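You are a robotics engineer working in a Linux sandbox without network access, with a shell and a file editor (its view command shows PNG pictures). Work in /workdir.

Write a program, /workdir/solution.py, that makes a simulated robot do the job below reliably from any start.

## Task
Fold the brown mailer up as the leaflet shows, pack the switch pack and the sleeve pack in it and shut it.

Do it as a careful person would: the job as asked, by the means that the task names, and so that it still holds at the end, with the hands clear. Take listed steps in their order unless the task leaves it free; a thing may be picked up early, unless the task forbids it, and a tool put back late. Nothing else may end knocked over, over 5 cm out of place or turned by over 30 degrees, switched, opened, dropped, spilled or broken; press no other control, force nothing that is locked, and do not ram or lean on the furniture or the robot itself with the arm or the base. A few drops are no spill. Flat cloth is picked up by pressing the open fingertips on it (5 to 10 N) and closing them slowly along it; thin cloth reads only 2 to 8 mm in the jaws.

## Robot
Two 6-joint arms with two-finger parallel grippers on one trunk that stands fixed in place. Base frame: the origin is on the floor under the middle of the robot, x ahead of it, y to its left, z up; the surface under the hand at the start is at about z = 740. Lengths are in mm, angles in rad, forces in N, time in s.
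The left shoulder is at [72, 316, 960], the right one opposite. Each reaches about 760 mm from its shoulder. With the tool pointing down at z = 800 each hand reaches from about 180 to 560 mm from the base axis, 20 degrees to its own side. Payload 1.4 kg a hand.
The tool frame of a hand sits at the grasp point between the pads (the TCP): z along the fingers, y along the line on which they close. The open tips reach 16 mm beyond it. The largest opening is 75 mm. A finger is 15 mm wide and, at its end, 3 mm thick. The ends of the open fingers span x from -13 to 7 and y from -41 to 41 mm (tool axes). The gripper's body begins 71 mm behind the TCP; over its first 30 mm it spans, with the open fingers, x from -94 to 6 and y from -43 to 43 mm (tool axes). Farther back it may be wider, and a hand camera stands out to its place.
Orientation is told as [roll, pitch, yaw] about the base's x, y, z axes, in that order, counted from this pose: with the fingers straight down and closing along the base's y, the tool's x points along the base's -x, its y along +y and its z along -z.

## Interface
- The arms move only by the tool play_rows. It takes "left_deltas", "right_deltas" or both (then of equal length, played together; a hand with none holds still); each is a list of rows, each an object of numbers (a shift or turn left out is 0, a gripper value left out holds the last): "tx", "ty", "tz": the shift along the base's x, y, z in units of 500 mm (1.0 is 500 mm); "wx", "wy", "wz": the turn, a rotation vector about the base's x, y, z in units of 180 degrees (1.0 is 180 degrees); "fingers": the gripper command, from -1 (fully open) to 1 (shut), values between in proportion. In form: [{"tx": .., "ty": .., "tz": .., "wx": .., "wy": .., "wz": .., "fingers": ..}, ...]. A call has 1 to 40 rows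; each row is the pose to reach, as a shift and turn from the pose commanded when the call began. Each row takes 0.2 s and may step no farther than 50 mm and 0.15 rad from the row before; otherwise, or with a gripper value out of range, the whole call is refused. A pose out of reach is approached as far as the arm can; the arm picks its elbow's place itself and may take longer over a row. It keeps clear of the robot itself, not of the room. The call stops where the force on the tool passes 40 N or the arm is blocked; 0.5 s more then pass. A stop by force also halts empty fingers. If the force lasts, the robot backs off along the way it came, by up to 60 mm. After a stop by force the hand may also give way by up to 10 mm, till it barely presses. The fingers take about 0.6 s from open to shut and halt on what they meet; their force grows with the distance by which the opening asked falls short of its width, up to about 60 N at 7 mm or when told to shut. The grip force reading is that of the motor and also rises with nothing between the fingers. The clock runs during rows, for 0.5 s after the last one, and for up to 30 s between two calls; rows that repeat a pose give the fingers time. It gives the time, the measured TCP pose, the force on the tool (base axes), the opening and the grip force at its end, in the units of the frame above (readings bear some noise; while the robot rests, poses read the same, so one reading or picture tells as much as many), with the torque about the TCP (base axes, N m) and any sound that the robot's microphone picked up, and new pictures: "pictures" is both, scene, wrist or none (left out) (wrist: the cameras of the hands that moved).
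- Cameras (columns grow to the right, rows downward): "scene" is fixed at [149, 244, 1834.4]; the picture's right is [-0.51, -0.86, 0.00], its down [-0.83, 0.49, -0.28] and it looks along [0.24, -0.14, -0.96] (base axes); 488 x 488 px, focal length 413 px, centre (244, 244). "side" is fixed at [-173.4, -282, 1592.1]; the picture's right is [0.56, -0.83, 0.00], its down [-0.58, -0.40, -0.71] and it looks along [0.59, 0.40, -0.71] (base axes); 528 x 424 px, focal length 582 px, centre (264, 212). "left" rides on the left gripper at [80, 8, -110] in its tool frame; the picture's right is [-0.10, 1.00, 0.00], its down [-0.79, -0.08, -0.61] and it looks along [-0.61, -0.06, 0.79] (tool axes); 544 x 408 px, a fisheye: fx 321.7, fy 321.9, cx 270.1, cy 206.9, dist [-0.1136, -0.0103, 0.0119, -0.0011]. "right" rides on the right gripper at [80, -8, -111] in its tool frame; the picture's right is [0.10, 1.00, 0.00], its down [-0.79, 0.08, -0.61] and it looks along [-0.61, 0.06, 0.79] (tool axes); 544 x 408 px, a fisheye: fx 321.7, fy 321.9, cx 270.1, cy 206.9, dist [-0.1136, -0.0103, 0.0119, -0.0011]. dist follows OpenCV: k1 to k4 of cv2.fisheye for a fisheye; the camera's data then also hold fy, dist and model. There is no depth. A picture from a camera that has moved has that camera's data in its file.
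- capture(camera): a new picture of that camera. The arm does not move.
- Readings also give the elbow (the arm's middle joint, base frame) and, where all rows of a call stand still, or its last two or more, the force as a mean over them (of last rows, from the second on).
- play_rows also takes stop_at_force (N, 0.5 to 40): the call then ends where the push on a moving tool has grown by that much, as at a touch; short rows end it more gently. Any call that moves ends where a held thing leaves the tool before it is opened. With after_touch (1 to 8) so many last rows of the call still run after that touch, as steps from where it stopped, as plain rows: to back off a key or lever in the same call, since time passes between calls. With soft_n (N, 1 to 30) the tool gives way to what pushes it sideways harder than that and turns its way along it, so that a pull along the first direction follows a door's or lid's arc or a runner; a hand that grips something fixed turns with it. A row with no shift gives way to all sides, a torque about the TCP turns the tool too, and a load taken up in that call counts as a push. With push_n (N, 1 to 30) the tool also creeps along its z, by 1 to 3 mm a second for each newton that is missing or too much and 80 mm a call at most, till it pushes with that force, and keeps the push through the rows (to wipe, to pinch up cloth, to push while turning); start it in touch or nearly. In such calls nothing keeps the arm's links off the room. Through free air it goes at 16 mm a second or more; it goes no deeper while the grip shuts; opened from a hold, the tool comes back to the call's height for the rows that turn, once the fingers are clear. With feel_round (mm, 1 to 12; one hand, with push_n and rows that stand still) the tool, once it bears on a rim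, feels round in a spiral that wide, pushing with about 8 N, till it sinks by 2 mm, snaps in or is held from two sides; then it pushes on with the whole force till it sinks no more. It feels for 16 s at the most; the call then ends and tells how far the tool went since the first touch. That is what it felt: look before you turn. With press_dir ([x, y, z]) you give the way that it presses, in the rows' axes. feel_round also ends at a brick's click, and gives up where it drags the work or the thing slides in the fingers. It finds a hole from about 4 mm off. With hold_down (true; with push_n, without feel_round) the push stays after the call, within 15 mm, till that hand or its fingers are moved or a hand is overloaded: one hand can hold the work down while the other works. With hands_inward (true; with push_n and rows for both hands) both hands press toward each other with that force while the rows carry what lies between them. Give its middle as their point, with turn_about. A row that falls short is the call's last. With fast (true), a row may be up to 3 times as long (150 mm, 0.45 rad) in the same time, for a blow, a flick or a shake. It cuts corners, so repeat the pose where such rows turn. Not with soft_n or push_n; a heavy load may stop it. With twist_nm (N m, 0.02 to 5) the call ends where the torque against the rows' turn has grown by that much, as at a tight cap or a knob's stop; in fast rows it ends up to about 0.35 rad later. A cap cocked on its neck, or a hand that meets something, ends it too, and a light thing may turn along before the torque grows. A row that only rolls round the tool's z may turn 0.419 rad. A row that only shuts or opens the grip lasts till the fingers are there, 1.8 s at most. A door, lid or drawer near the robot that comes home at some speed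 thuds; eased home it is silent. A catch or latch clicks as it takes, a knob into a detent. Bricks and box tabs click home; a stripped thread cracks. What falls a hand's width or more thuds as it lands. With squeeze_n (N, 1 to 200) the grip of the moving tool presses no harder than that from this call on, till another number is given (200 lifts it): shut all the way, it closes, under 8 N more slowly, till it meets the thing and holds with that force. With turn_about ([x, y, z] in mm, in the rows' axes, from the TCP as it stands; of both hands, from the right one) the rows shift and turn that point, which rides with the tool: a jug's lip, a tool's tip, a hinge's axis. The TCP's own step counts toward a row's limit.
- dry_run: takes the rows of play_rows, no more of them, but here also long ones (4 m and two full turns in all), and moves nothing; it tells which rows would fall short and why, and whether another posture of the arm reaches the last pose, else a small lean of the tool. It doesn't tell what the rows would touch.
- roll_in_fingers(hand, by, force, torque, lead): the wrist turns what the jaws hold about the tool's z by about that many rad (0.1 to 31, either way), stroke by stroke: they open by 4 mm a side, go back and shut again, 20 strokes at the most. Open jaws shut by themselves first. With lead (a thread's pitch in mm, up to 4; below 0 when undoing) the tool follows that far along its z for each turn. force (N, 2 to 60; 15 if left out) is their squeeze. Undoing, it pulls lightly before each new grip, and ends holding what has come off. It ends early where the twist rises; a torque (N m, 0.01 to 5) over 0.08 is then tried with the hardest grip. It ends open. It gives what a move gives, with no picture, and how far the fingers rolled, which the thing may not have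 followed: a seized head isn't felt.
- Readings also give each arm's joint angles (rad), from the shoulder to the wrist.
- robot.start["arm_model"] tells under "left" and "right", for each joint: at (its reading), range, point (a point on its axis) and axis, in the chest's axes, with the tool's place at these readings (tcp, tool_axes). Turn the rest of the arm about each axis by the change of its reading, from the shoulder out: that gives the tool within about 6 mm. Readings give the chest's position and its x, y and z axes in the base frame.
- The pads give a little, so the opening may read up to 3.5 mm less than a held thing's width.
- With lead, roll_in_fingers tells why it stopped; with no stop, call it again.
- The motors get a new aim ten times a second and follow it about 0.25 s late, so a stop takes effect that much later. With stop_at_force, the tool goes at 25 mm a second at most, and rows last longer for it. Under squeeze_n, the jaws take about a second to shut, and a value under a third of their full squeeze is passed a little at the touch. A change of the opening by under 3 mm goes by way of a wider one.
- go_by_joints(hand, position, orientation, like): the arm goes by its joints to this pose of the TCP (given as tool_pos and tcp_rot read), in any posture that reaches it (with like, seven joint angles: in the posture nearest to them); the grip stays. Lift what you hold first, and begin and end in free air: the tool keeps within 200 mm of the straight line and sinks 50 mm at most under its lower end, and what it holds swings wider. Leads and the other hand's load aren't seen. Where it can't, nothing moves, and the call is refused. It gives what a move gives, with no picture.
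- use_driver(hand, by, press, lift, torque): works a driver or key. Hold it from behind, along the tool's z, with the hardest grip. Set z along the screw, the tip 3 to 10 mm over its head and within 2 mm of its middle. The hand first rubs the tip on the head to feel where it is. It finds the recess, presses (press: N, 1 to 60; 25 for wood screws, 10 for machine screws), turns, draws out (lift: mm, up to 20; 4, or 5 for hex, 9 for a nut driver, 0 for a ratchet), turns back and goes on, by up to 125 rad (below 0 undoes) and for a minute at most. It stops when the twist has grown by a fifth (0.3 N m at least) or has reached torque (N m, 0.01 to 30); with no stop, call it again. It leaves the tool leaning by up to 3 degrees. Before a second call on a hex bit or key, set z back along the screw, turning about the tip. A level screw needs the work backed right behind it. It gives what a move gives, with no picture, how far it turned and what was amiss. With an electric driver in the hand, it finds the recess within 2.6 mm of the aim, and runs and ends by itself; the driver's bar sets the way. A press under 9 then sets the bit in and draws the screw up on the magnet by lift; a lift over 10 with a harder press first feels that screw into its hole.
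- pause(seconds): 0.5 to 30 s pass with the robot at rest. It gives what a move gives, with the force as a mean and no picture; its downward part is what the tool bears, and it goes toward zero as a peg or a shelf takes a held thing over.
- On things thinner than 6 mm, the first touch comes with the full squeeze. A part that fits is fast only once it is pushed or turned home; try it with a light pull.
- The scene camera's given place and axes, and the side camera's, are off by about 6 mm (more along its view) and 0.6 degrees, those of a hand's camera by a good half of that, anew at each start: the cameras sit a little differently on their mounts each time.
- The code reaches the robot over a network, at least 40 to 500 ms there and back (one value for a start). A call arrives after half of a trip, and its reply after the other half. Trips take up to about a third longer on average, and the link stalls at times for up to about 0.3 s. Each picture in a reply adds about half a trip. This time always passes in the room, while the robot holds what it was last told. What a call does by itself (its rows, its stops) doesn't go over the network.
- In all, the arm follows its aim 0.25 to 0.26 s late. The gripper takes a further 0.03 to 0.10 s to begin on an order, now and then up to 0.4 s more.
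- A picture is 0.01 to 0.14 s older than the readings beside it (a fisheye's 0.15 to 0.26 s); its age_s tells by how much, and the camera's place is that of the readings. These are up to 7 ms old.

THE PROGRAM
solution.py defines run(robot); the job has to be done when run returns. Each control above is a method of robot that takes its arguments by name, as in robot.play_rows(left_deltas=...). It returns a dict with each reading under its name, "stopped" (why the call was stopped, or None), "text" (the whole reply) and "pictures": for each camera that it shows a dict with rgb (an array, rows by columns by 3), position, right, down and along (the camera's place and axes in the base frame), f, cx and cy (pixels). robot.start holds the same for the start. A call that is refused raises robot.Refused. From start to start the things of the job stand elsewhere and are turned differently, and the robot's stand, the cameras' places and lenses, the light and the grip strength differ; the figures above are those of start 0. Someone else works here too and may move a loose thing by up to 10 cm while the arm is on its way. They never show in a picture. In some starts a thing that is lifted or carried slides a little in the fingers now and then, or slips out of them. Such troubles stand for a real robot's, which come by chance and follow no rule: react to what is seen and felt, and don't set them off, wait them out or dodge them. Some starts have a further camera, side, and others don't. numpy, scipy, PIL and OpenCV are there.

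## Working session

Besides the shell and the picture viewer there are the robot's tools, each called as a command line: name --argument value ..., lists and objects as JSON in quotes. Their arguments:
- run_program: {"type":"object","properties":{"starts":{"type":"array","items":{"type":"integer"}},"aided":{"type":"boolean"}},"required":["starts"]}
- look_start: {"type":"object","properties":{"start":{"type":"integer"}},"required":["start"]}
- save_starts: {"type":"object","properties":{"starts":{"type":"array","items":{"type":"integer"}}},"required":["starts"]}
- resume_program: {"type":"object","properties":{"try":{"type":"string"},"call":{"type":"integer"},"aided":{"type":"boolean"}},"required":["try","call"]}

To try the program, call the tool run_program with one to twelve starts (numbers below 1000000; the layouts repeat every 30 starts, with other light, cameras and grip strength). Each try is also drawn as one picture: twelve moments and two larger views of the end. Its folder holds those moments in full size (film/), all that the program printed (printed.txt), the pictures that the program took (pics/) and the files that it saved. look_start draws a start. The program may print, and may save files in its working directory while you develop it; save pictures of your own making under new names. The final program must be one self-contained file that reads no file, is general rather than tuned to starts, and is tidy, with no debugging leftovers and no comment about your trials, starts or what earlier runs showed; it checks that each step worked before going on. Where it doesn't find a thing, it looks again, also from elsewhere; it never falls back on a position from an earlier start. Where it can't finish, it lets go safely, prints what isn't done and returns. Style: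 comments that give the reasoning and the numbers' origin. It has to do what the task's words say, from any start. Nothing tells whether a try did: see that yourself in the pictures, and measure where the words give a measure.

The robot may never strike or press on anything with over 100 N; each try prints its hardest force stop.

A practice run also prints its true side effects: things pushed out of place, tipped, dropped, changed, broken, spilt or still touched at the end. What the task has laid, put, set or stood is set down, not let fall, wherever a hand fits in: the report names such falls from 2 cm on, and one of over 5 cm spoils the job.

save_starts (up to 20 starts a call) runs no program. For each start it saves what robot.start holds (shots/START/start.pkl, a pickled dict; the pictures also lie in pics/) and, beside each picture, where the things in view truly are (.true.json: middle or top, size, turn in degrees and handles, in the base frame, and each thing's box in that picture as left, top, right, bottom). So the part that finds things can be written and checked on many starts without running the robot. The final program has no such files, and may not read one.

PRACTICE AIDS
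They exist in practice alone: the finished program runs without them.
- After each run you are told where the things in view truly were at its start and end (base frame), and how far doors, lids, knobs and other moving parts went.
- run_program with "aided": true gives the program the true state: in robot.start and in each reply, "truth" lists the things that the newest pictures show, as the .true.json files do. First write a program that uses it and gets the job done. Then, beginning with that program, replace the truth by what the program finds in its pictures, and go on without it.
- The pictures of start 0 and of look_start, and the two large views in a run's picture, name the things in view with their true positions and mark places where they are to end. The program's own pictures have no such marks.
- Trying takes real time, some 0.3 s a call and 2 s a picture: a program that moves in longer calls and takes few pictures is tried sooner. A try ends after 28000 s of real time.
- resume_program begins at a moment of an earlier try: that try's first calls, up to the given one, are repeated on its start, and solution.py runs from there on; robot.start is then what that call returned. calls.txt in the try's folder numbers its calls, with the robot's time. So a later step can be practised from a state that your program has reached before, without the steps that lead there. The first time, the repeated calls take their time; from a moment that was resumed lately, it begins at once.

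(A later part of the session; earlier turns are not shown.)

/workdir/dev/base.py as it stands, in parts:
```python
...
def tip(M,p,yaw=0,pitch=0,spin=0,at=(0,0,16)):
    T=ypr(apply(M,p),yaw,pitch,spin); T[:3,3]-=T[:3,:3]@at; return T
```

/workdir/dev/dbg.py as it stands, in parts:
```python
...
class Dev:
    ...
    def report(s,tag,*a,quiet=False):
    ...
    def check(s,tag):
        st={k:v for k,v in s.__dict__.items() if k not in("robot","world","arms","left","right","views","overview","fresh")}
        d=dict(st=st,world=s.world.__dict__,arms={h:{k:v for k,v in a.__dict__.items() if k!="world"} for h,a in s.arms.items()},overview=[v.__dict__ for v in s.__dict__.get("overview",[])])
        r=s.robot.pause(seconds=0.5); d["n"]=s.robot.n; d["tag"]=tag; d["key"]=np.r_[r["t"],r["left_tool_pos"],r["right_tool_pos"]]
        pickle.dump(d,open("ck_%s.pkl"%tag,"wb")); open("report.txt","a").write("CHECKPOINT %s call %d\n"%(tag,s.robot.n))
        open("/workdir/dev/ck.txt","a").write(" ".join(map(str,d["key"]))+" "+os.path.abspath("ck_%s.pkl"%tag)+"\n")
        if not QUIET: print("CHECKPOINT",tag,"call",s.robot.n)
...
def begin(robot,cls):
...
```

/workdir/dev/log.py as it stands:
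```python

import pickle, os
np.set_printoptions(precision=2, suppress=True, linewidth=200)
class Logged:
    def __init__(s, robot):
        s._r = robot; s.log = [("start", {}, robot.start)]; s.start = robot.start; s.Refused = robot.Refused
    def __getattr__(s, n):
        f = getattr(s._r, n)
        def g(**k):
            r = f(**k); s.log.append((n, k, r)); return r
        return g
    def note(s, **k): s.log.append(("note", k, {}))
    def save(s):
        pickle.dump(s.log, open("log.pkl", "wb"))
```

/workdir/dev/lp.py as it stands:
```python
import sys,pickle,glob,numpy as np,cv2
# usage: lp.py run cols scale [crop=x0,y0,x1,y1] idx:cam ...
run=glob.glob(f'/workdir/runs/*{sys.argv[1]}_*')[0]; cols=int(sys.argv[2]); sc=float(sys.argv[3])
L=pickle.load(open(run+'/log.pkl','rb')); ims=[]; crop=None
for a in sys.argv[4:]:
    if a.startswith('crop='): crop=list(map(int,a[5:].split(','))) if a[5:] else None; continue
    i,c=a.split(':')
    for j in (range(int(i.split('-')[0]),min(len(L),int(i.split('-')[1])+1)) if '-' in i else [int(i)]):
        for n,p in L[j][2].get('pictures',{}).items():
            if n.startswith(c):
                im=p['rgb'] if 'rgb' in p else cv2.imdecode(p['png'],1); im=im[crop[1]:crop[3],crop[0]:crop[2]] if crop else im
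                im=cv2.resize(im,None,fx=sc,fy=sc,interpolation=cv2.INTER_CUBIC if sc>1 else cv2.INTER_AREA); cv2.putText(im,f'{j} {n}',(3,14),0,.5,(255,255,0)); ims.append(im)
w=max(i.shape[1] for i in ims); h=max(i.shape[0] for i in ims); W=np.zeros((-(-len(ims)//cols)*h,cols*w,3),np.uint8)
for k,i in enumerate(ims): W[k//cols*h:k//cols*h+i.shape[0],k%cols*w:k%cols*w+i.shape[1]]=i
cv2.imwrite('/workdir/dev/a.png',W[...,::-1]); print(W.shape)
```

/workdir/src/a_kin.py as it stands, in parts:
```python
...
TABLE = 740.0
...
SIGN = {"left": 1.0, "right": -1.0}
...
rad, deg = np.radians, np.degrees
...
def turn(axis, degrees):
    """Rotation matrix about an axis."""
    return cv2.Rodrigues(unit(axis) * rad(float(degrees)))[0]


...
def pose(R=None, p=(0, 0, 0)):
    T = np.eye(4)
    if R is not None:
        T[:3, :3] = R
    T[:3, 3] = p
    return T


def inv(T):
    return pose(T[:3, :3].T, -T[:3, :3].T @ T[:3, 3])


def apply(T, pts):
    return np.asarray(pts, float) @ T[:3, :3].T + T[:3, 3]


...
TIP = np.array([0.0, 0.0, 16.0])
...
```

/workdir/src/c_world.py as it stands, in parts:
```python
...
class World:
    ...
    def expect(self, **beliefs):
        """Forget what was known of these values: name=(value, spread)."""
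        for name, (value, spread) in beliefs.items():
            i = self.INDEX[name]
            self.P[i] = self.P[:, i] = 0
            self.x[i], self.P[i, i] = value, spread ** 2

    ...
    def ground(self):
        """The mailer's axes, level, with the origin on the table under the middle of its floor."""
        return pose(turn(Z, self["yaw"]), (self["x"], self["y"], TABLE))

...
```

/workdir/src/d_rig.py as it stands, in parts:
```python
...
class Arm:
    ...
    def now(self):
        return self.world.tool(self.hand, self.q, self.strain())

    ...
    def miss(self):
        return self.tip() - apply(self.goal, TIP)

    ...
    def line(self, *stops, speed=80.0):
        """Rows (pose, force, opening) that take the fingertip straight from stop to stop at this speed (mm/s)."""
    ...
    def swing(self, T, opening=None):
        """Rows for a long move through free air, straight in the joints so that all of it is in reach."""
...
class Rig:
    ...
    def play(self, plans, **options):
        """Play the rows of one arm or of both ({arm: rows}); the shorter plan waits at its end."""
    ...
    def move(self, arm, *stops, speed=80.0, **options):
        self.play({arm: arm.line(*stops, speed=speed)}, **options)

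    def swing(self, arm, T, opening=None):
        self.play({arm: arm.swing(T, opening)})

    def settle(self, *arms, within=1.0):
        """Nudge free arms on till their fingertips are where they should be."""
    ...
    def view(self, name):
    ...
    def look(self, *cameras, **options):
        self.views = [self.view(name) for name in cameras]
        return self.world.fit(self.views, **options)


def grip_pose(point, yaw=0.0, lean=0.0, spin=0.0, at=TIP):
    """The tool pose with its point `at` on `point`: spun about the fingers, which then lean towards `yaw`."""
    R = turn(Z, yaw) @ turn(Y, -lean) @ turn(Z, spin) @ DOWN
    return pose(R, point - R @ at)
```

```bash
cd /workdir && cat src/d_rig.py src/e_setup.py dev/dbg.py dev/e5.py dev/mk.sh
```

```text
class Trouble(Exception):
    """A step did not work."""


def arm_solids(hand, links):
    """Boxes round the upper arm, the forearm and the wrist."""
    def block(T, xs, ys, zs):
        return apply(T, [(x, y, z) for x in xs for y in ys for z in zs])
    return [block(links[1], (-40, 40), (-45, 45), (-40, 305)), block(links[2], (-40, 280), (-40, 40), (20, 100)),
            block(links[3], (-35, 108), (-38, 38), (-35, 100)), block(links[4], (-32, 70), (-32, 32), (-32, 40))]


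class Arm:
    """One arm: its last readings and the pose that it was last told."""

    def __init__(self, hand, world, start):
        self.hand, self.world = hand, world
        self.told = read_pose(start, hand)
        self.lag = np.zeros(6)
        self.trim = np.zeros(6)
        self.force = np.zeros(3)
        self.read(start)
        self.goal = self.now()

    def read(self, reply):
        self.q = read_joints(reply, self.hand)
        self.opening = reply[self.hand + "_opening"]
        self.felt = np.array(reply[self.hand + "_ft_force"], float)

    def strain(self):
        q = joints_for(self.hand, self.told)
        return np.zeros(6) if q is None else q - self.q

    def now(self):
        return self.world.tool(self.hand, self.q, self.strain())

    def tip(self):
        return apply(self.now(), TIP)

    def miss(self):
        return self.tip() - apply(self.goal, TIP)

    def solids(self):
        return list(apply(self.now(), hand_solids(self.opening))) + arm_solids(self.hand, chain(self.hand, self.q))

    def room(self, T):
        """How far (rad) the joints stay from their ends at this pose; below 0 out of reach."""
        q = self.world.true_joints(self.hand, T)
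        if q is None:
            return -1.0
        q = q - rad(self.world.x[World.AT[self.hand]][:6])
        return min((q - LIMITS[:, 0]).min(), (LIMITS[:, 1] - q).min())

    def order(self, T, force):
        """The pose to command so that the tool comes to T and pushes with this force."""
        q, before = self.world.true_joints(self.hand, T), self.world.true_joints(self.hand, self.goal)
        if q is None:
            raise Trouble(f"the {self.hand} hand can't reach {T[:3, 3].round()}")
        if before is not None:
            self.lag = np.clip(self.lag + (q - before) / rad(0.15), -1, 1)
        strain = jacobian(self.hand, chain(self.hand, q), apply(T, TIP)) @ force / STIFF + DRAG * self.lag
        self.goal, self.force = T, np.array(force, float)
        q = self.world.reading_for(self.hand, q, strain) + strain + self.trim
        inside = np.clip(q, LIMITS[:, 0] + 0.02, LIMITS[:, 1] - 0.02)
        if abs(inside - q).max() > 0.12:
            raise Trouble(f"the {self.hand} arm can't take the posture {q.round(2)} for {T[:3, 3].round()}")
        return chain(self.hand, inside)[-1]

    def line(self, *stops, speed=80.0):
        """Rows (pose, force, opening) that take the fingertip straight from stop to stop at this speed (mm/s)."""
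        rows, A, before = [], self.goal @ pose(None, TIP), self.force
        for stop in stops:
            stop = stop if isinstance(stop, dict) else {"to": stop}
            B = stop["to"] @ pose(None, TIP) if "to" in stop else A
            force = np.array(stop.get("force", (0, 0, 0)), float)
            step = stop.get("speed", speed) * 0.2
            n = int(np.ceil(max(stop.get("rows", 1), np.linalg.norm(B[:3, 3] - A[:3, 3]) / step,
                                np.linalg.norm(rotvec(B[:3, :3] @ A[:3, :3].T)) / 0.11,
                                np.linalg.norm(force - before) / 4)))
            rows += [(between(A, B, k / n) @ pose(None, -TIP), before + (force - before) * k / n, stop.get("open"))
                     for k in range(1, n + 1)]
            A, before = B, force
        return rows

    def swing(self, T, opening=None):
        """Rows for a long move through free air, straight in the joints so that all of it is in reach."""
        a, b = self.world.true_joints(self.hand, self.goal), self.world.true_joints(self.hand, T)
        if a is None or b is None:
            raise Trouble(f"the {self.hand} hand can't reach {T[:3, 3].round()}")
        base = T @ inv(chain(self.hand, b)[-1])
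        low = min(apply(self.goal, TIP)[2], apply(T, TIP)[2])
        rows, last = [], self.goal
        for s in np.linspace(0, 1, 201)[1:]:
            P = base @ chain(self.hand, a + s * (b - a))[-1]
            if (s == 1 or np.linalg.norm(P[:3, 3] - last[:3, 3]) > 33
                    or np.trace(P[:3, :3] @ last[:3, :3].T) < 1 + 2 * np.cos(0.11)):
                last = P.copy()
                P[2, 3] += max(0, low - apply(P, TIP)[2])
                rows.append((P if self.room(P) > 0.02 else last, np.zeros(3), opening))
        return rows


class Rig:
    """The robot, seen through the calibration."""

    def __init__(self, robot):
        self.robot, self.world = robot, World()
        self.arms = {h: Arm(h, self.world, robot.start) for h in HANDS}
        self.left, self.right = self.arms.values()
        self.fixed = [c for c in ("scene", "side") if c in robot.start["pictures"]]
        self.given_mount = {h: inv(read_pose(robot.start, h)) @ View(h, robot.start["pictures"][h]).given
                            for h in HANDS}
        self.world.mount = dict(self.given_mount)
        self.heard = ""

    def play(self, plans, **options):
        """Play the rows of one arm or of both ({arm: rows}); the shorter plan waits at its end."""
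        count = max(len(rows) for rows in plans.values())
        steps, last = [], {arm: arm.told for arm in plans}
        try:
            for k in range(count):
                rows = {arm: plan[min(k, len(plan) - 1)] for arm, plan in plans.items()}
                new = {arm: arm.order(T, force) for arm, (T, force, _) in rows.items()}
                parts = int(np.ceil(max(max(np.linalg.norm(new[a][:3, 3] - last[a][:3, 3]) / 49, 0.5,
                                            np.linalg.norm(rotvec(new[a][:3, :3] @ last[a][:3, :3].T)) / 0.147)
                                        for a in plans)))
                steps += [{a: (between(last[a], new[a], j / parts), rows[a][2]) for a in plans}
                          for j in range(1, parts + 1)]
                last = new
        except Trouble:
            for arm in plans:
                arm.goal = arm.now()
            raise
        for k in range(0, len(steps), 40):
            self._send(steps[k:k + 40], options)

    def _send(self, steps, options):
        call = {}
        for arm in steps[0]:
            rows = call[arm.hand + "_deltas"] = []
            for T, opening in (step[arm] for step in steps):
                change = np.r_[(T[:3, 3] - arm.told[:3, 3]) / 500, rotvec(T[:3, :3] @ arm.told[:3, :3].T) / np.pi]
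                rows.append(dict(zip(("tx", "ty", "tz", "wx", "wy", "wz"), map(float, change))))
                if opening is not None:
                    rows[-1]["fingers"] = float(1 - opening / 37.5)
        reply = self.robot.play_rows(**call, **options)
        self.heard += reply["text"]
        for arm in self.arms.values():
            arm.read(reply)
        for arm, (T, _) in steps[-1].items():
            arm.told = T
            if reply["stopped"]:
                arm.told, arm.lag, arm.force = read_pose(reply, arm.hand), np.zeros(6), np.zeros(3)
                arm.goal = arm.now()
        if reply["stopped"]:
            raise Trouble(reply["stopped"])

    def move(self, arm, *stops, speed=80.0, **options):
        self.play({arm: arm.line(*stops, speed=speed)}, **options)

    def swing(self, arm, T, opening=None):
        self.play({arm: arm.swing(T, opening)})

    def settle(self, *arms, within=1.0):
        """Nudge free arms on till their fingertips are where they should be."""
        for _ in range(3):
            off = [arm for arm in arms if np.linalg.norm(arm.miss()) > within]
            if not off:
                break
            for arm in off:
                short = self.world.true_joints(arm.hand, arm.goal) - self.world.true_joints(arm.hand, arm.now())
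                lag = np.clip(arm.lag + short / rad(0.15), -1, 1)
                arm.trim = np.clip(arm.trim + short * (0.8 - 0.2 * abs(lag - arm.lag)), -0.02, 0.02)
                arm.lag = lag
            self.play({arm: [(arm.goal, arm.force, None)] for arm in off})

    def view(self, name):
        view = View(name, self.robot.capture(camera=name)["pictures"][name])
        if name in HANDS:
            arm = self.arms[name]
            q = joints_for(name, view.given @ inv(self.given_mount[name]))
            arm.q = arm.q if q is None else q
            view.joints, view.strain = arm.q, arm.strain()
        view.T = self.world.camera(view)
        for arm in self.arms.values():
            if arm.hand == name:
                view.hide(self.world.mount[name], hand_solids(arm.opening)[:11], 5)
            else:
                view.hide(view.T, arm.solids(), 6 if name in HANDS else 3)
        return view

    def look(self, *cameras, **options):
        self.views = [self.view(name) for name in cameras]
        return self.world.fit(self.views, **options)


def grip_pose(point, yaw=0.0, lean=0.0, spin=0.0, at=TIP):
    """The tool pose with its point `at` on `point`: spun about the fingers, which then lean towards `yaw`."""
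    R = turn(Z, yaw) @ turn(Y, -lean) @ turn(Z, spin) @ DOWN
    return pose(R, point - R @ at)


class Setup(Rig):
    def rest_pose(self, arm):
        s = SIGN[arm.hand]
        return grip_pose((300, s * 400, 920), s * 10, 15)

    def park(self, *arms, opening=None):
        self.play({arm: arm.swing(self.rest_pose(arm), opening) for arm in arms or self.arms.values()})

    def find_mailer(self):
        self.park(opening=75)
        self.views = [self.view(name) for name in self.fixed]
        score, *place = find_blank(self.views[0], self.views[0].T)
        if score < 0.6:
            raise Trouble("the flat mailer is not to be seen")
        self.world["x"], self.world["y"], self.world["yaw"] = place
        self.world.fit(self.views[:1], rounds=10)
        self.overview = self.views

    def seat_camera(self, arm):
        """Find how the hand's camera sits on its mount from where it sees the two open fingertips."""
        view, mount = self.view(arm.hand), self.given_mount[arm.hand]
        tips = finger_tips(view, mount, 75)
        if tips is None:
            return False
        model = [(5, s * 38.5, 15.5) for s in (1, -1)]
        fit = optimize.least_squares(lambda d: (view.project(mount @ pose(None, d), model) - tips).ravel(), np.zeros(3))
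        if abs(fit.fun).max() > 2 or abs(fit.x).max() > 16:
            return False
        self.world.mount[arm.hand] = mount @ pose(None, fit.x)
        self.views = [view]
        return True

    def calibrate(self, arm):
        s, world = SIGN[arm.hand], self.world
        middle = apply(world.ground(), (0, 45, 0))
        away = middle - (60, 300 * s, TABLE)
        bearing = deg(np.arctan2(away[1], away[0]))
        seated = False
        for back, height, yaw, lean, spin in ((20, 110, 0, 15, 0), (30, 70, 0, 10, 70), (0, 60, -50, 40, 30),
                                              (-40, 60, 0, 45, 0), (20, 60, 45, 35, -50), (60, 50, 0, 0, -75)):
            for more in range(0, 40, 4):
                T = grip_pose(middle - (back + more) * unit(away) + height * Z, bearing + s * yaw, lean + more, s * spin)
                if arm.room(T) > 0.2:
                    break
            self.swing(arm, T, 0 if seated else 75)
            if seated:
                share = self.look(arm.hand, rounds=10)
            elif self.seat_camera(arm):
                seated, share = True, world.fit(self.views, rounds=12)
            else:
                continue
            self.report("cal", share)
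        if not seated:
            raise Trouble(f"the {arm.hand} hand's camera does not show its fingertips")
        arm.goal = arm.now()
        self.park(arm)

import pickle, os, traceback, glob, copy
np.set_printoptions(precision=1, suppress=True, linewidth=200)
SHORT={"front wall":"front","back wall":"back","lid":"lid","tuck flap":"tuck"}
for _a,_b in (("left","L"),("right","R")):
    for _c,_d in (("front ear","fear"),("back ear","bear"),("lid wing","wing"),("outer wall","outer"),("wall top","top"),("inner wall","inner")): SHORT[_a+" "+_c]=_d+_b
class Logged:
    def __init__(s, robot):
        s._r = robot; s.start = robot.start; s.Refused = robot.Refused; s.n=0; s.truth={}; s.t=0
    def __getattr__(s, n):
        if n.startswith("_"): raise AttributeError(n)
        f = getattr(s._r, n)
        def g(**k):
            r = f(**k); s.n+=1; s.t=r.get("t",s.t)
            for l in r["text"].split("\n"):
                if l and not l.startswith(('t:','left_','right_','chest','truth','taken','stops so')) and 'joints allow' not in l and n!="capture": print("   #",s.n,l[:160])
            if r.get("pictures"):
                for t in r.get("truth",[]):
                    if t["name"][13:] in SHORT: s.truth[SHORT[t["name"][13:]]]=t["now"]
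                    if t["name"]=="brown mailer": s.truth["M"]=(*map(int,t["centre"]),int(t["yaw"]),int(t["tilt"]))
                    if t["name"].endswith("pack"): s.__dict__.setdefault("packs",{})[t["name"]]=t
            return r
        return g
class Dev:
    shots=0
    def view(s,name):
        v=super().view(name); s.__dict__.setdefault("fresh",[]).append(v); return v
    def report(s,tag,*a,quiet=False):
        w=s.world; tr=s.robot.truth
        line="%d t%d %s %s | %.1f %.1f %.1f %s"%(s.robot.n,s.robot.t,tag," ".join("%.2f"%x if isinstance(x,float) else str(x) for x in a),w["x"],w["y"],w["yaw"]," ".join("%s=%.0f"%(n,w[n]) for n in NAMES[1:] if abs(w[n])>2))
        if tr: line+=" || "+" ".join("%s=%s"%(k,v if k=="M" else round(v)) for k,v in sorted(tr.items()) if k=="M" or abs(v)>=1.5)
        open("report.txt","a").write(line+"\n")
        if not quiet and tag!="cal" and not QUIET: print(line)
        vs=[]
        for v in s.__dict__.get("fresh",[]):
            u=copy.copy(v); u.soft=None; vs.append(u.__dict__)
        pickle.dump(dict(n=s.robot.n,tag=tag,views=vs,world=dict(w.__dict__),truth=dict(tr),arms={h:(a.now(),a.opening,a.q) for h,a in s.arms.items()}),open("shots.pkl","ab"))
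        s.fresh=[]; s.robot.truth={}
    def peek(s,tag,*cams):
        for c in cams: s.view(c)
        G=s.world.ground()
        s.report(tag,*["%s%s f%s"%(h[0],apply(inv(G),a.tip()).round().astype(int),(a.felt@G[:3,:3]).round().astype(int)) for h,a in s.arms.items() if a.tip()[2]<900])
    def check(s,tag):
        st={k:v for k,v in s.__dict__.items() if k not in("robot","world","arms","left","right","views","overview","fresh")}
        d=dict(st=st,world=s.world.__dict__,arms={h:{k:v for k,v in a.__dict__.items() if k!="world"} for h,a in s.arms.items()},overview=[v.__dict__ for v in s.__dict__.get("overview",[])])
        r=s.robot.pause(seconds=0.5); d["n"]=s.robot.n; d["tag"]=tag; d["key"]=np.r_[r["t"],r["left_tool_pos"],r["right_tool_pos"]]
        pickle.dump(d,open("ck_%s.pkl"%tag,"wb")); open("report.txt","a").write("CHECKPOINT %s call %d\n"%(tag,s.robot.n))
        open("/workdir/dev/ck.txt","a").write(" ".join(map(str,d["key"]))+" "+os.path.abspath("ck_%s.pkl"%tag)+"\n")
        if not QUIET: print("CHECKPOINT",tag,"call",s.robot.n)
QUIET=False
def begin(robot,cls):
    robot=Logged(robot); C=type("D",(Dev,cls),{}); r=robot.start
    if r["t"]==0: return C(robot),None
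    key=np.r_[r["t"],r["left_tool_pos"],r["right_tool_pos"]]
    e,_,f=min((np.abs(np.array(l.split()[:7],float)-key).sum(),-i,l.split()[7]) for i,l in enumerate(open("/workdir/dev/ck.txt")))
    d=pickle.load(open(f,"rb")); print("resumed",f,"mismatch %.1f"%e)
    s=C.__new__(C); s.__dict__.update(d["st"]); s.robot=robot; robot.n=d["n"]; s.world=World(); s.world.__dict__.update(d["world"]); s.arms={}
    for h in HANDS:
        a=Arm.__new__(Arm); a.__dict__.update(d["arms"][h]); a.world=s.world; a.read(r); s.arms[h]=a
    s.left,s.right=s.arms.values(); s.overview=[]
    for v in d["overview"]: u=View.__new__(View); u.__dict__.update(v); s.overview.append(u)
    return s,d["tag"]
def run(robot):
    s,tag=begin(robot,Setup)
    t=time.process_time()
    s.find_mailer(); s.report("found",time.process_time()-t)
    for a in s.arms.values(): s.calibrate(a)
    s.report("side",s.world.fit(s.overview[1:],rounds=10),time.process_time()-t)
    s.check("cal")
#!/bin/bash
cd /workdir; cat src/*.py dev/dbg.py "$@" > solution.py; python3 -m py_compile solution.py
```

View /workdir/start0/pics/000_scene.png

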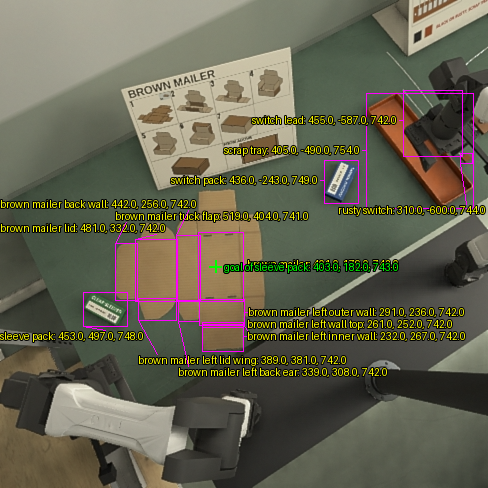

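look_start --start 26

```text
t: 0.0
left_tool_pos: [252.3, 481.5, 955.1]
left_tcp_rot: [0.01, 0.01, 0.004]
left_ft_force: [-0.9, -0.2, 0.2]
left_ft_torque: [-0.02, -0.01, -0.01]
left_opening: 75.1
left_finger_force: 0.1
left_joint angles: [-0.648, 0.106, 0.0, 1.815, 1.223, 1.585, -0.644]
left_elbow: [98.7, 329.5, 1223.0]
right_tool_pos: [308.1, -126.5, 978.8]
right_tcp_rot: [0.009, 0.0, 0.004]
right_ft_force: [-1.1, -0.6, 0.5]
right_ft_torque: [0.0, -0.02, 0.01]
right_opening: 74.8
right_finger_force: 0.1
right_joint angles: [0.532, 0.255, 0.0, 1.541, 1.34, 1.562, 0.529]
right_elbow: [131.7, -257.0, 1216.6]
chest position: [0.1, -0.0, 960.1]
chest axes: [[1.0, -0.0002, 0.0], [0.0002, 1.0, 0.0], [0.0, 0.0, 1.0]]
pictures: runs/012_start26/pics/000_scene.png, runs/012_start26/pics/000_right.png, runs/012_start26/pics/000_left.png, runs/012_start26/pics/000_side.png
```

```bash
cd /workdir && ls; ls runs; ls dev; ls shots/26 shots/26/pics; python3 - <<'E'
import json
d=json.load(open('shots/26/pics/000_scene.true.json'))
d=d if isinstance(d,list) else d.get('things',d)
for t in d: print(json.dumps(t)[:330])
E
```

```text
__pycache__
dev
pics
runs
shots
solution.py
src
start0
003_start0
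004_start0
005_start2
006_start2
007_start2
008_start2
009_start2
010_start18
010_start2
010_start26
011_start26
012_start26
a.png
b.png
base.py
cal.pkl
cal2.pkl
cal3.pkl
cam0.py
ck.txt
dbg.py
e1.py
e2.py
e3.py
e4.py
e5.py
fit0.py
geo.py
kin.py
log.py
lp.py
lst.py
mk.sh
mont.py
sc0.png
sc1.png
sc2.png
t1.py
t2.py
t3.py
t4.py
t5.py
t6.py
t7.py
t8.py
t9.py
shots/26:
pics
start.pkl

shots/26/pics:
000_left.json
000_left.png
000_left.true.json
000_right.json
000_right.png
000_right.true.json
000_scene.json
000_scene.png
000_scene.true.json
000_side.json
000_side.png
000_side.true.json
{"name": "brown mailer", "centre": [392.0, 27.0, 742.0], "size": [186.0, 113.0, 3.0], "yaw": -76.0, "tilt": 0, "foot_top_z": [740.0, 743.0], "box": [193, 262, 282, 328]}
{"name": "switch pack", "centre": [404.0, -317.0, 749.0], "size": [115.0, 54.0, 18.0], "yaw": -107.0, "tilt": 0, "foot_top_z": [740.0, 758.0], "box": [340, 349, 393, 406]}
{"name": "brown mailer inside", "top": [395.0, 28.0, 743.0], "size": [142.0, 86.0], "yaw": -76.0}
{"name": "sleeve pack", "centre": [565.0, 377.0, 748.0], "size": [105.0, 46.0, 17.0], "yaw": 3.0, "tilt": 0, "foot_top_z": [740.0, 757.0], "box": [147, 147, 184, 189]}
{"name": "brown mailer right front ear", "centre": [336.0, -105.0, 742.0], "handles": [[344.0, -123.0, 742.0]], "moves": "turns", "axis": [-0.97, -0.24, 0.0], "pivot": [328.0, -81.0, 742.0], "now": -0.0, "shut_open": [90.0, 0.0], "box": [256, 345, 279, 360]}
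{"name": "brown mailer right outer wall", "centre": [421.0, -93.0, 742.0], "moves": "turns", "axis": [-0.97, -0.24, 0.0], "pivot": [414.0, -63.0, 742.0], "now": -0.0, "shut_open": [90.0, 0.0]}
{"name": "brown mailer right wall top", "centre": [429.0, -126.0, 742.0], "moves": "turns", "axis": [-0.97, -0.24, 0.0], "pivot": [428.0, -122.0, 742.0], "now": -0.0, "shut_open": [90.0, 0.0]}
{"name": "brown mailer right inner wall", "centre": [437.0, -158.0, 742.0], "handles": [[442.0, -180.0, 742.0]], "moves": "turns", "axis": [-0.97, -0.24, 0.0], "pivot": [430.0, -129.0, 742.0], "now": -0.0, "shut_open": [90.0, 0.0]}
{"name": "brown mailer front wall", "centre": [307.0, 7.0, 742.0], "moves": "turns", "axis": [-0.24, 0.97, 0.0], "pivot": [337.0, 14.0, 742.0], "now": -0.0, "shut_open": [90.0, 0.0], "box": [184, 306, 258, 357]}
{"name": "brown mailer right back ear", "centre": [502.0, -64.0, 742.0], "handles": [[503.0, -84.0, 742.0]], "moves": "turns", "axis": [-0.97, -0.24, 0.0], "pivot": [498.0, -39.0, 742.0], "now": -0.0, "shut_open": [90.0, 0.0]}
{"name": "brown mailer back wall", "centre": [476.0, 48.0, 742.0], "moves": "turns", "axis": [0.24, -0.97, 0.0], "pivot": [446.0, 41.0, 742.0], "now": -0.0, "shut_open": [90.0, 0.0], "box": [212, 241, 284, 288]}
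{"name": "brown mailer left front ear", "centre": [281.0, 119.0, 742.0], "handles": [[280.0, 139.0, 742.0]], "moves": "turns", "axis": [0.97, 0.24, 0.0], "pivot": [285.0, 94.0, 742.0], "now": -0.0, "shut_open": [90.0, 0.0], "box": [167, 300, 193, 328]}
{"name": "brown mailer left inner wall", "centre": [346.0, 213.0, 742.0], "handles": [[341.0, 235.0, 742.0]], "moves": "turns", "axis": [0.97, 0.24, 0.0], "pivot": [353.0, 184.0, 742.0], "now": -0.0, "shut_open": [90.0, 0.0], "box": [146, 247, 184, 294]}
{"name": "brown mailer left outer wall", "centre": [362.0, 148.0, 742.0], "moves": "turns", "axis": [0.97, 0.24, 0.0], "pivot": [369.0, 118.0, 742.0], "now": -0.0, "shut_open": [90.0, 0.0], "box": [169, 253, 210, 305]}
{"name": "brown mailer right lid wing", "centre": [584.0, -33.0, 742.0], "handles": [[601.0, -51.0, 742.0]], "moves": "turns", "axis": [-0.97, -0.24, 0.0], "pivot": [577.0, -12.0, 742.0], "now": -0.0, "shut_open": [90.0, 0.0], "box": [288, 227, 317, 260]}
{"name": "brown mailer left wall top", "centre": [354.0, 181.0, 742.0], "moves": "turns", "axis": [0.97, 0.24, 0.0], "pivot": [355.0, 177.0, 742.0], "now": -0.0, "shut_open": [90.0, 0.0], "box": [167, 254, 187, 295]}
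```

```bash
cd /workdir && cat dev/mont.py; python3 dev/mont.py dev/a.png 2 1.5 shots/26/pics/000_scene.png shots/26/pics/000_side.png; ls runs/011_start26 runs/011_start26/pics; cat runs/011_start26/calls.txt | tail -5; cat runs/011_start26/report.txt | cut -c1-150
```

```text
import sys
from PIL import Image, ImageDraw
# usage: mont.py out cols scale files...
out,cols,sc=sys.argv[1],int(sys.argv[2]),float(sys.argv[3]); fs=sys.argv[4:]
ims=[Image.open(f).convert('RGB') for f in fs]; ims=[i.resize((int(i.width*sc),int(i.height*sc)),Image.BICUBIC) for i in ims]
w=max(i.width for i in ims); h=max(i.height for i in ims)
W=Image.new('RGB',(cols*w,-(-len(ims)//cols)*h))
for k,(i,f) in enumerate(zip(ims,fs)):
    ImageDraw.Draw(i).text((4,4),f.split('/')[-1],fill=(255,255,0)); W.paste(i,((k%cols)*w,(k//cols)*h))
W.save(out)
runs/011_start26:
calls.txt
ck_cal.pkl
film
film.png
pics
printed.txt
report.txt
shots.pkl
solution.py

runs/011_start26/pics:
000_left.json
000_left.png
000_right.json
000_right.png
000_scene.json
000_scene.png
000_side.json
000_side.png
002_scene.json
002_scene.png
003_side.json
003_side.png
005_left.json
005_left.png
008_left.json
008_left.png
010_left.json
010_left.png
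013_left.json
013_left.png
015_left.json
015_left.png
018_left.json
018_left.png
022_right.json
022_right.png
024_right.json
024_right.png
027_right.json
027_right.png
029_right.json
029_right.png
031_right.json
031_right.png
034_right.json
034_right.png
26 41.7 s capture
27 45.1 s play_rows
28 45.2 s capture
29 50.2 s play_rows
30 51.4 s pause
3 t2 found 0.24 | 391.2 24.2 -76.2  || M=(392, 27, 742, -76, 0)
5 t6 cal 0.92 | 395.3 21.6 -76.3  || M=(392, 27, 742, -76, 0)
7 t9 cal 0.98 | 395.2 23.1 -76.2  || M=(392, 27, 742, -76, 0)
9 t13 cal 0.94 | 396.6 22.7 -76.4  || M=(392, 27, 742, -76, 0)
11 t15 cal 0.96 | 395.9 21.4 -76.4  || M=(392, 27, 742, -76, 0)
13 t18 cal 0.95 | 396.6 19.5 -76.4  || M=(392, 27, 742, -76, 0)
15 t21 cal 0.95 | 395.9 20.1 -76.3  || M=(392, 27, 742, -76, 0)
22 t37 cal 0.98 | 392.2 20.2 -76.6  || M=(392, 27, 742, -76, 0)
24 t39 cal 0.94 | 392.0 20.3 -76.7  || M=(392, 27, 742, -76, 0)
26 t41 cal 0.93 | 392.0 20.1 -76.7  || M=(392, 27, 742, -76, 0)
28 t45 cal 0.94 | 391.7 19.9 -76.6  || M=(392, 27, 742, -76, 0)
29 t50 side 0.99 1.44 | 391.9 20.4 -76.6 
CHECKPOINT cal call 30
```

View /workdir/dev/a.png

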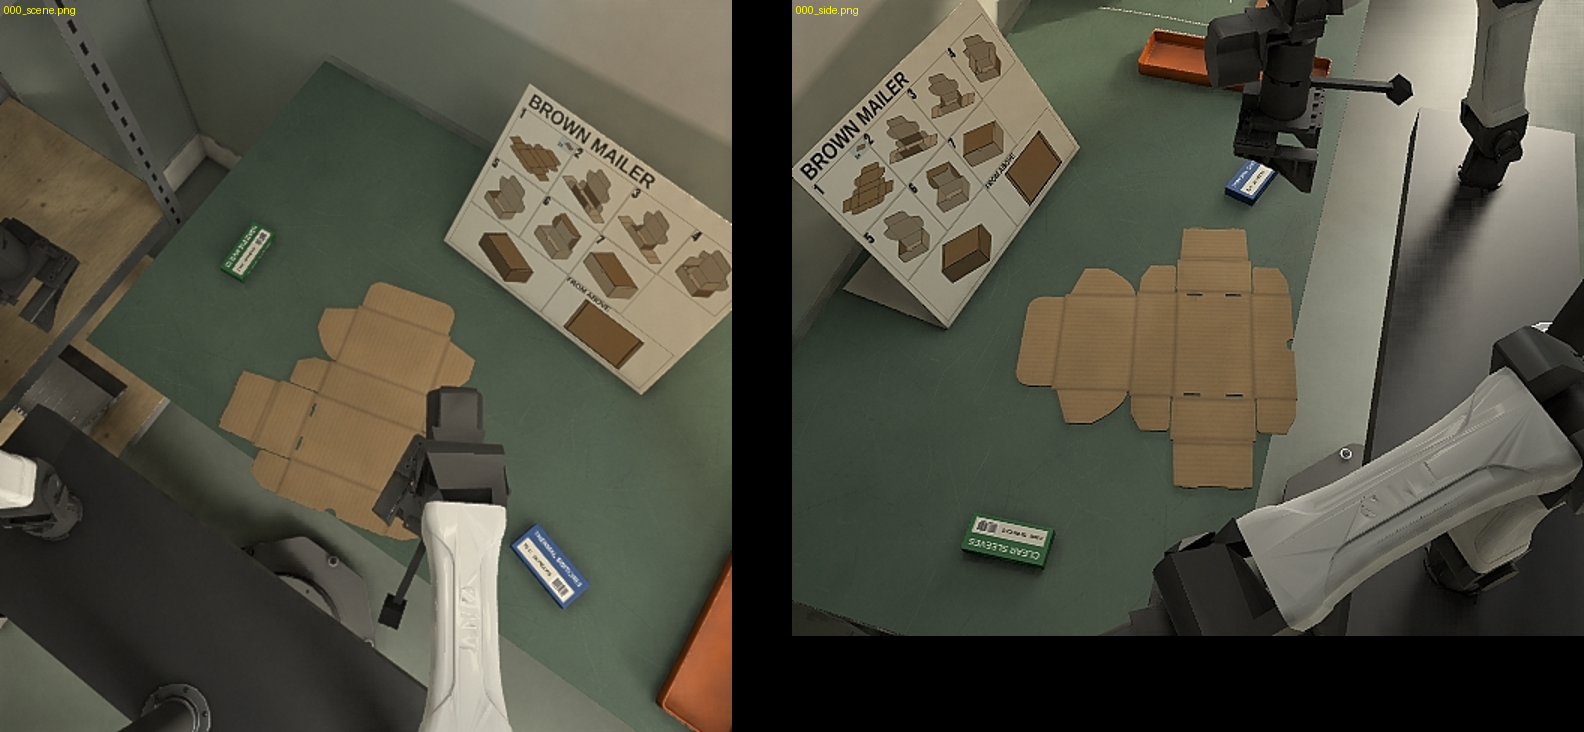

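```bash
cd /workdir && mkdir -p dev/old && mv dev/e[1-4].py dev/t[1-9].py dev/base.py dev/log.py dev/cam0.py dev/fit0.py dev/geo.py dev/kin.py dev/lst.py dev/lp.py dev/cal*.pkl dev/sc?.png dev/old/ && cat > dev/h.py <<'E'
def bench(s): return s.world.ground() @ pose(turn(Z,90))
def at(s,x,y,h,yaw=0,lean=0,spin=0,at=TIP,B=None): return (bench(s) if B is None else B) @ grip_pose(np.array([x,y,h],float),yaw,lean,spin,at)
def fb(s,*f): return bench(s)[:3,:3]@np.array(f,float)
def show(s,tag,*cams):
    for c in cams: s.view(c)
    G=bench(s)
    s.report(tag,*["%s%s f%s"%(h[0],apply(inv(G),a.tip()).round(1),(a.felt@G[:3,:3]).round().astype(int)) for h,a in s.arms.items() if a.tip()[2]<900])
E
cat > dev/e6.py <<'E'
def run(robot):
    s,tag=begin(robot,Setup)
    L,R=s.left,s.right; w=s.world
    def P(a,h,B=None): g=SIGN[a.hand]; return at(s,0,g*75,h,-g*45,20,g*30,B=B)
    s.play({a:a.swing(P(a,25),0) for a in (L,R)}); show(s,"above")
    s.settle(L,R); show(s,"settled")
    s.play({a:a.line(P(a,3),dict(force=(0,0,-5)),speed=40) for a in (L,R)}); show(s,"down")
    G=pose(None,(425,0,TABLE))
    s.play({a:a.line(dict(to=P(a,3,G),force=(0,0,-5),rows=8)) for a in (L,R)}); show(s,"drag","scene"); print(L.miss(),R.miss())
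    s.play({a:a.line(dict(to=a.now(),force=(0,0,-2)),pose(None,(0,0,50))@a.now()) for a in (L,R)})
    w.expect(x=(420,10),y=(5,10),yaw=(-88,5))
    s.report("look",s.look("left","right","scene",rounds=10))
    s.check("dragged")
    hold=lambda h: at(s,10,55,h,-60,30,40)
    E=lambda r,a,h=0: at(s,-56.5-r*np.cos(rad(a)),-45,1+r*np.sin(rad(a))+h,0,15,90)
    s.play({L:L.swing(hold(25)),R:R.swing(E(67,0,15))}); s.settle(L,R); show(s,"ready")
    s.play({L:L.line(hold(3),dict(force=(0,0,-15)),speed=40),R:R.line(E(67,0),speed=30)}); show(s,"low","right")
    s.move(R,E(63,0),dict(force=fb(s,6,0,0),rows=3),speed=20); show(s,"push","right")
    for a in (5,10,20,30):
        s.move(R,dict(to=E(63,a),force=fb(s,6*np.cos(rad(a)),0,-6*np.sin(rad(a))+1)),speed=20); show(s,"lift%d"%a,"right")
E
bash dev/mk.sh dev/h.py dev/e6.py
```

```text
(no output)
```

resume_program --try "runs/011_start26" --call 30 --aided true

```text
start 26: the program ran to its end; ended at 82 s after 28 calls; force stops 0; side effects: sm box is still touched; picture: runs/013_start26/film.png
truly, at the start (base frame, mm): brown mailer middle [392.0, 27.0, 742.0], turned -76.0 degrees; switch pack middle [404.0, -317.0, 749.0], turned -107.0 degrees; brown mailer inside top [395.0, 28.0, 743.0], turned -76.0 degrees; sleeve pack middle [565.0, 377.0, 748.0], turned 3.0 degrees; brown mailer right front ear middle [336.0, -105.0, 742.0], turned to -0.0 degrees (shut 90.0, open 0.0); brown mailer right outer wall middle [421.0, -93.0, 742.0], turned to -0.0 degrees (shut 90.0, open 0.0); brown mailer right wall top middle [429.0, -126.0, 742.0], turned to -0.0 degrees (shut 90.0, open 0.0); brown mailer right inner wall middle [437.0, -158.0, 742.0], turned to -0.0 degrees (shut 90.0, open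 0.0); brown mailer front wall middle [307.0, 7.0, 742.0], turned to -0.0 degrees (shut 90.0, open 0.0); brown mailer right back ear middle [502.0, -64.0, 742.0], turned to -0.0 degrees (shut 90.0, open 0.0); brown mailer back wall middle [476.0, 48.0, 742.0], turned to -0.0 degrees (shut 90.0, open 0.0); brown mailer left front ear middle [281.0, 119.0, 742.0], turned to -0.0 degrees (shut 90.0, open 0.0); brown mailer left inner wall middle [346.0, 213.0, 742.0], turned to -0.0 degrees (shut 90.0, open 0.0); brown mailer left outer wall middle [362.0, 148.0, 742.0], turned to -0.0 degrees (shut 90.0, open 0.0); brown mailer right lid wing middle [584.0, -33.0, 742.0], turned to -0.0 degrees (shut 90.0, open 0.0); brown mailer left wall top middle [354.0, 181.0, 742.0], turned to -0.0 degrees (shut 90.0, open 0.0)
truly, at the end (base frame, mm): brown mailer middle [397.0, 24.0, 741.0], turned -76.0 degrees; switch pack middle [404.0, -317.0, 749.0], turned -107.0 degrees; brown mailer inside top [401.0, 25.0, 743.0], turned -76.0 degrees; sleeve pack middle [565.0, 377.0, 748.0], turned 3.0 degrees; brown mailer front wall middle [313.0, 3.0, 742.0], turned to 1.3 degrees (shut 90.0, open 0.0); brown mailer left outer wall middle [367.0, 145.0, 741.0], turned to 0.0 degrees (shut 90.0, open 0.0); brown mailer left back ear middle [452.0, 157.0, 742.0], turned to 0.0 degrees (shut 90.0, open 0.0); brown mailer back wall middle [482.0, 46.0, 742.0], turned to 0.0 degrees (shut 90.0, open 0.0); brown mailer left wall top middle [359.0, 177.0, 742.0], turned to -0.0 degrees (shut 90.0, open 0.0); brown mailer right front ear middle [342.0, -108.0, 742.0], turned to 0.0 degrees (shut 90.0, open 0.0); brown mailer left front ear middle [286.0, 115.0, 742.0], turned to 0.0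 degrees (shut 90.0, open 0.0); brown mailer left inner wall middle [351.0, 210.0, 742.0], turned to -0.0 degrees (shut 90.0, open 0.0); brown mailer right outer wall middle [428.0, -96.0, 742.0], turned to 0.2 degrees (shut 90.0, open 0.0); brown mailer left lid wing middle [540.0, 168.0, 742.0], turned to 0.0 degrees (shut 90.0, open 0.0); brown mailer right wall top middle [436.0, -129.0, 742.0], turned to -0.0 degrees (shut 90.0, open 0.0); brown mailer lid middle [565.0, 66.0, 742.0], turned to -0.0 degrees (shut 90.0, open 0.0)
truly, parts that move: brown mailer right front ear turns from 90 (shut) to 0 (open) degrees: -0 at the start, -0 to -0 on the way, 0 at the end; brown mailer right outer wall turns from 90 (shut) to 0 (open) degrees: -0 at the start, -0 to 0.3 on the way, 0.2 at the end; brown mailer right wall top turns from 90 (shut) to 0 (open) degrees: -0 at the start, -0 to -0 on the way, -0 at the end; brown mailer right inner wall turns from 90 (shut) to 0 (open) degrees: -0 at the start, -0 to -0 on the way, -0 at the end; brown mailer front wall turns from 90 (shut) to 0 (open) degrees: -0 at the start, -0 to 1.3 on the way, 1.3 at the end; brown mailer right back ear turns from 90 (shut) to 0 (open) degrees: -0 at the start, -0 to -0 on the way, 0 at the end; brown mailer back wall turns from 90 (shut) to 0 (open) degrees: -0 at the start, -0 to -0 on the way, 0 at the end; brown mailer left front ear turns from 90 (shut) to 0 (open) degrees: -0 at the start, -0 to -0 on the way, 0 at the end
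resumed /workdir/runs/011_start26/ck_cal.pkl mismatch 0.6
31 t54 above l[ 1.5 71.2 25.5] f[-1  1  2] r[  1.6 -73.6  24.8] f[-4 -2  0] | 391.9 20.4 -76.6 
34 t57 settled l[-0.6 74.5 24.8] f[0 1 2] r[ -1.1 -75.1  24.8] f[2 1 0] | 391.9 20.4 -76.6 
35 t59 down l[-2.2 77.   5.2] f[-1  2 10] r[ -2.  -73.9   4.3] f[0 0 6] | 391.9 20.4 -76.6 
37 t61 drag l[ 2.2 71.7  3.8] f[-7  5 14] r[  2.1 -87.2   4. ] f[2 3 3] | 391.9 20.4 -76.6  || M=(395, 24, 741, -77, 0)
[-47.6  15.6   0.8] [-10.9  11.1   1. ]
41 t63 look 0.18 | 404.7 15.4 -83.1  || M=(395, 24, 741, -77, 0)
CHECKPOINT dragged call 42
46 t72 ready l[ 9.5 55.1 25.2] f[ 2 -1  0] r[-123.9  -45.9   14.8] f[ 0 -2  0] | 404.7 15.4 -83.1 
48 t74 low l[ 8.5 55.5  7.2] f[-1  2 23] r[-125.3  -47.3    1.2] f[1 0 2] | 404.7 15.4 -83.1  || M=(395, 24, 741, -77, 0)
50 t76 push l[ 8.4 55.6  6.9] f[-1  2 22] r[-119.9  -49.1    1. ] f[-8 -6  2] | 404.7 15.4 -83.1  || M=(397, 24, 741, -76, 0)
52 t77 lift5 l[ 8.4 55.6  6.9] f[-1  2 22] r[-93.7 -37.6  14. ] f[ 0  1 -3] | 404.7 15.4 -83.1  || M=(397, 24, 741, -76, 0)
54 t78 lift10 l[ 8.4 55.6  6.9] f[ 0  1 21] r[-87.  -32.6  24.6] f[ 0  1 -1] | 404.7 15.4 -83.1  || M=(397, 24, 741, -76, 0)
56 t80 lift20 l[ 8.4 55.6  6.9] f[-1  2 21] r[-85.3 -34.4  33.7] f[-1  0 -2] | 404.7 15.4 -83.1  || M=(397, 24, 741, -76, 0)
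58 t81 lift30 l[ 8.4 55.6  6.9] f[ 0  1 21] r[-84.2 -37.2  40.2] f[ 0  0 -2] | 404.7 15.4 -83.1  || M=(397, 24, 741, -76, 0)
```

```bash
cd /workdir && cat >> dev/h.py <<'E'
def low_corner(R,opening=0,d=-Z):
    c=np.array([(x,y*(opening/2+2),16) for x in (-5,6) for y in (1,-1)]); h=c@R.T@d
    return c[h>h.max()-0.3].mean(0)
def on(s,x,y,h,yaw=0,lean=0,spin=0,opening=0,B=None):
    return at(s,x,y,h,yaw,lean,spin,low_corner(grip_pose(np.zeros(3),yaw,lean,spin)[:3,:3],opening),B)
def shift(T,*d): return pose(None,np.array(d,float).ravel())@T
E
cat > dev/e6.py <<'E'
def run(robot):
    s,tag=begin(robot,Setup)
    L,R=s.left,s.right; w=s.world
    def P(a,h,B=None): g=SIGN[a.hand]; return on(s,0,g*75,h,-g*45,10,g*30,B=B)
    s.play({a:a.swing(P(a,25),0) for a in (L,R)})
    s.play({a:a.line(P(a,3),dict(force=(0,0,-5)),speed=40) for a in (L,R)}); show(s,"down")
    for mu in (.4,.6,.8,1.0,1.2):
        for a in (L,R): a.goal=a.now()
        s.play({a:a.line(dict(to=shift(a.goal,5,0,0),force=(5*mu,0,-5),rows=3)) for a in (L,R)}); show(s,"drag%.1f"%mu,"scene")
    for a in (L,R): a.goal=a.now()
    s.play({a:a.line(dict(force=(0,0,-2),rows=2),shift(a.goal,0,0,50)) for a in (L,R)})
    w.expect(x=(w["x"]+20,20),y=(w["y"],10),yaw=(w["yaw"],5))
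    s.report("look",s.look("scene",rounds=10),s.look("left","right",rounds=10))
    hold=lambda h: on(s,10,55,h,-60,30,40)
    E=lambda x,h=0: on(s,x,-45,h,0,45,90,12)
    s.play({L:L.swing(hold(25)),R:R.swing(E(-125,15),12)}); s.settle(L,R); show(s,"ready")
    s.play({L:L.line(hold(3),dict(force=(0,0,-15)),speed=40),R:R.line(E(-125,0),speed=30)}); show(s,"low","right")
    s.check("low")
    for k in range(3):
        s.move(R,E(-119,0),dict(force=fb(s,5,0,-0.5),rows=3),speed=20); show(s,"push","right")
        R.goal=R.now()
        s.move(R,dict(to=shift(R.goal,0,0,2),force=fb(s,5,0,2),rows=3)); show(s,"lift","right")
        R.goal=R.now()
        s.move(R,dict(rows=2),E(-124,2),E(-124,-0.5),speed=30); show(s,"back","right")
E
bash dev/mk.sh dev/h.py dev/e6.py
```

```text
(no output)
```

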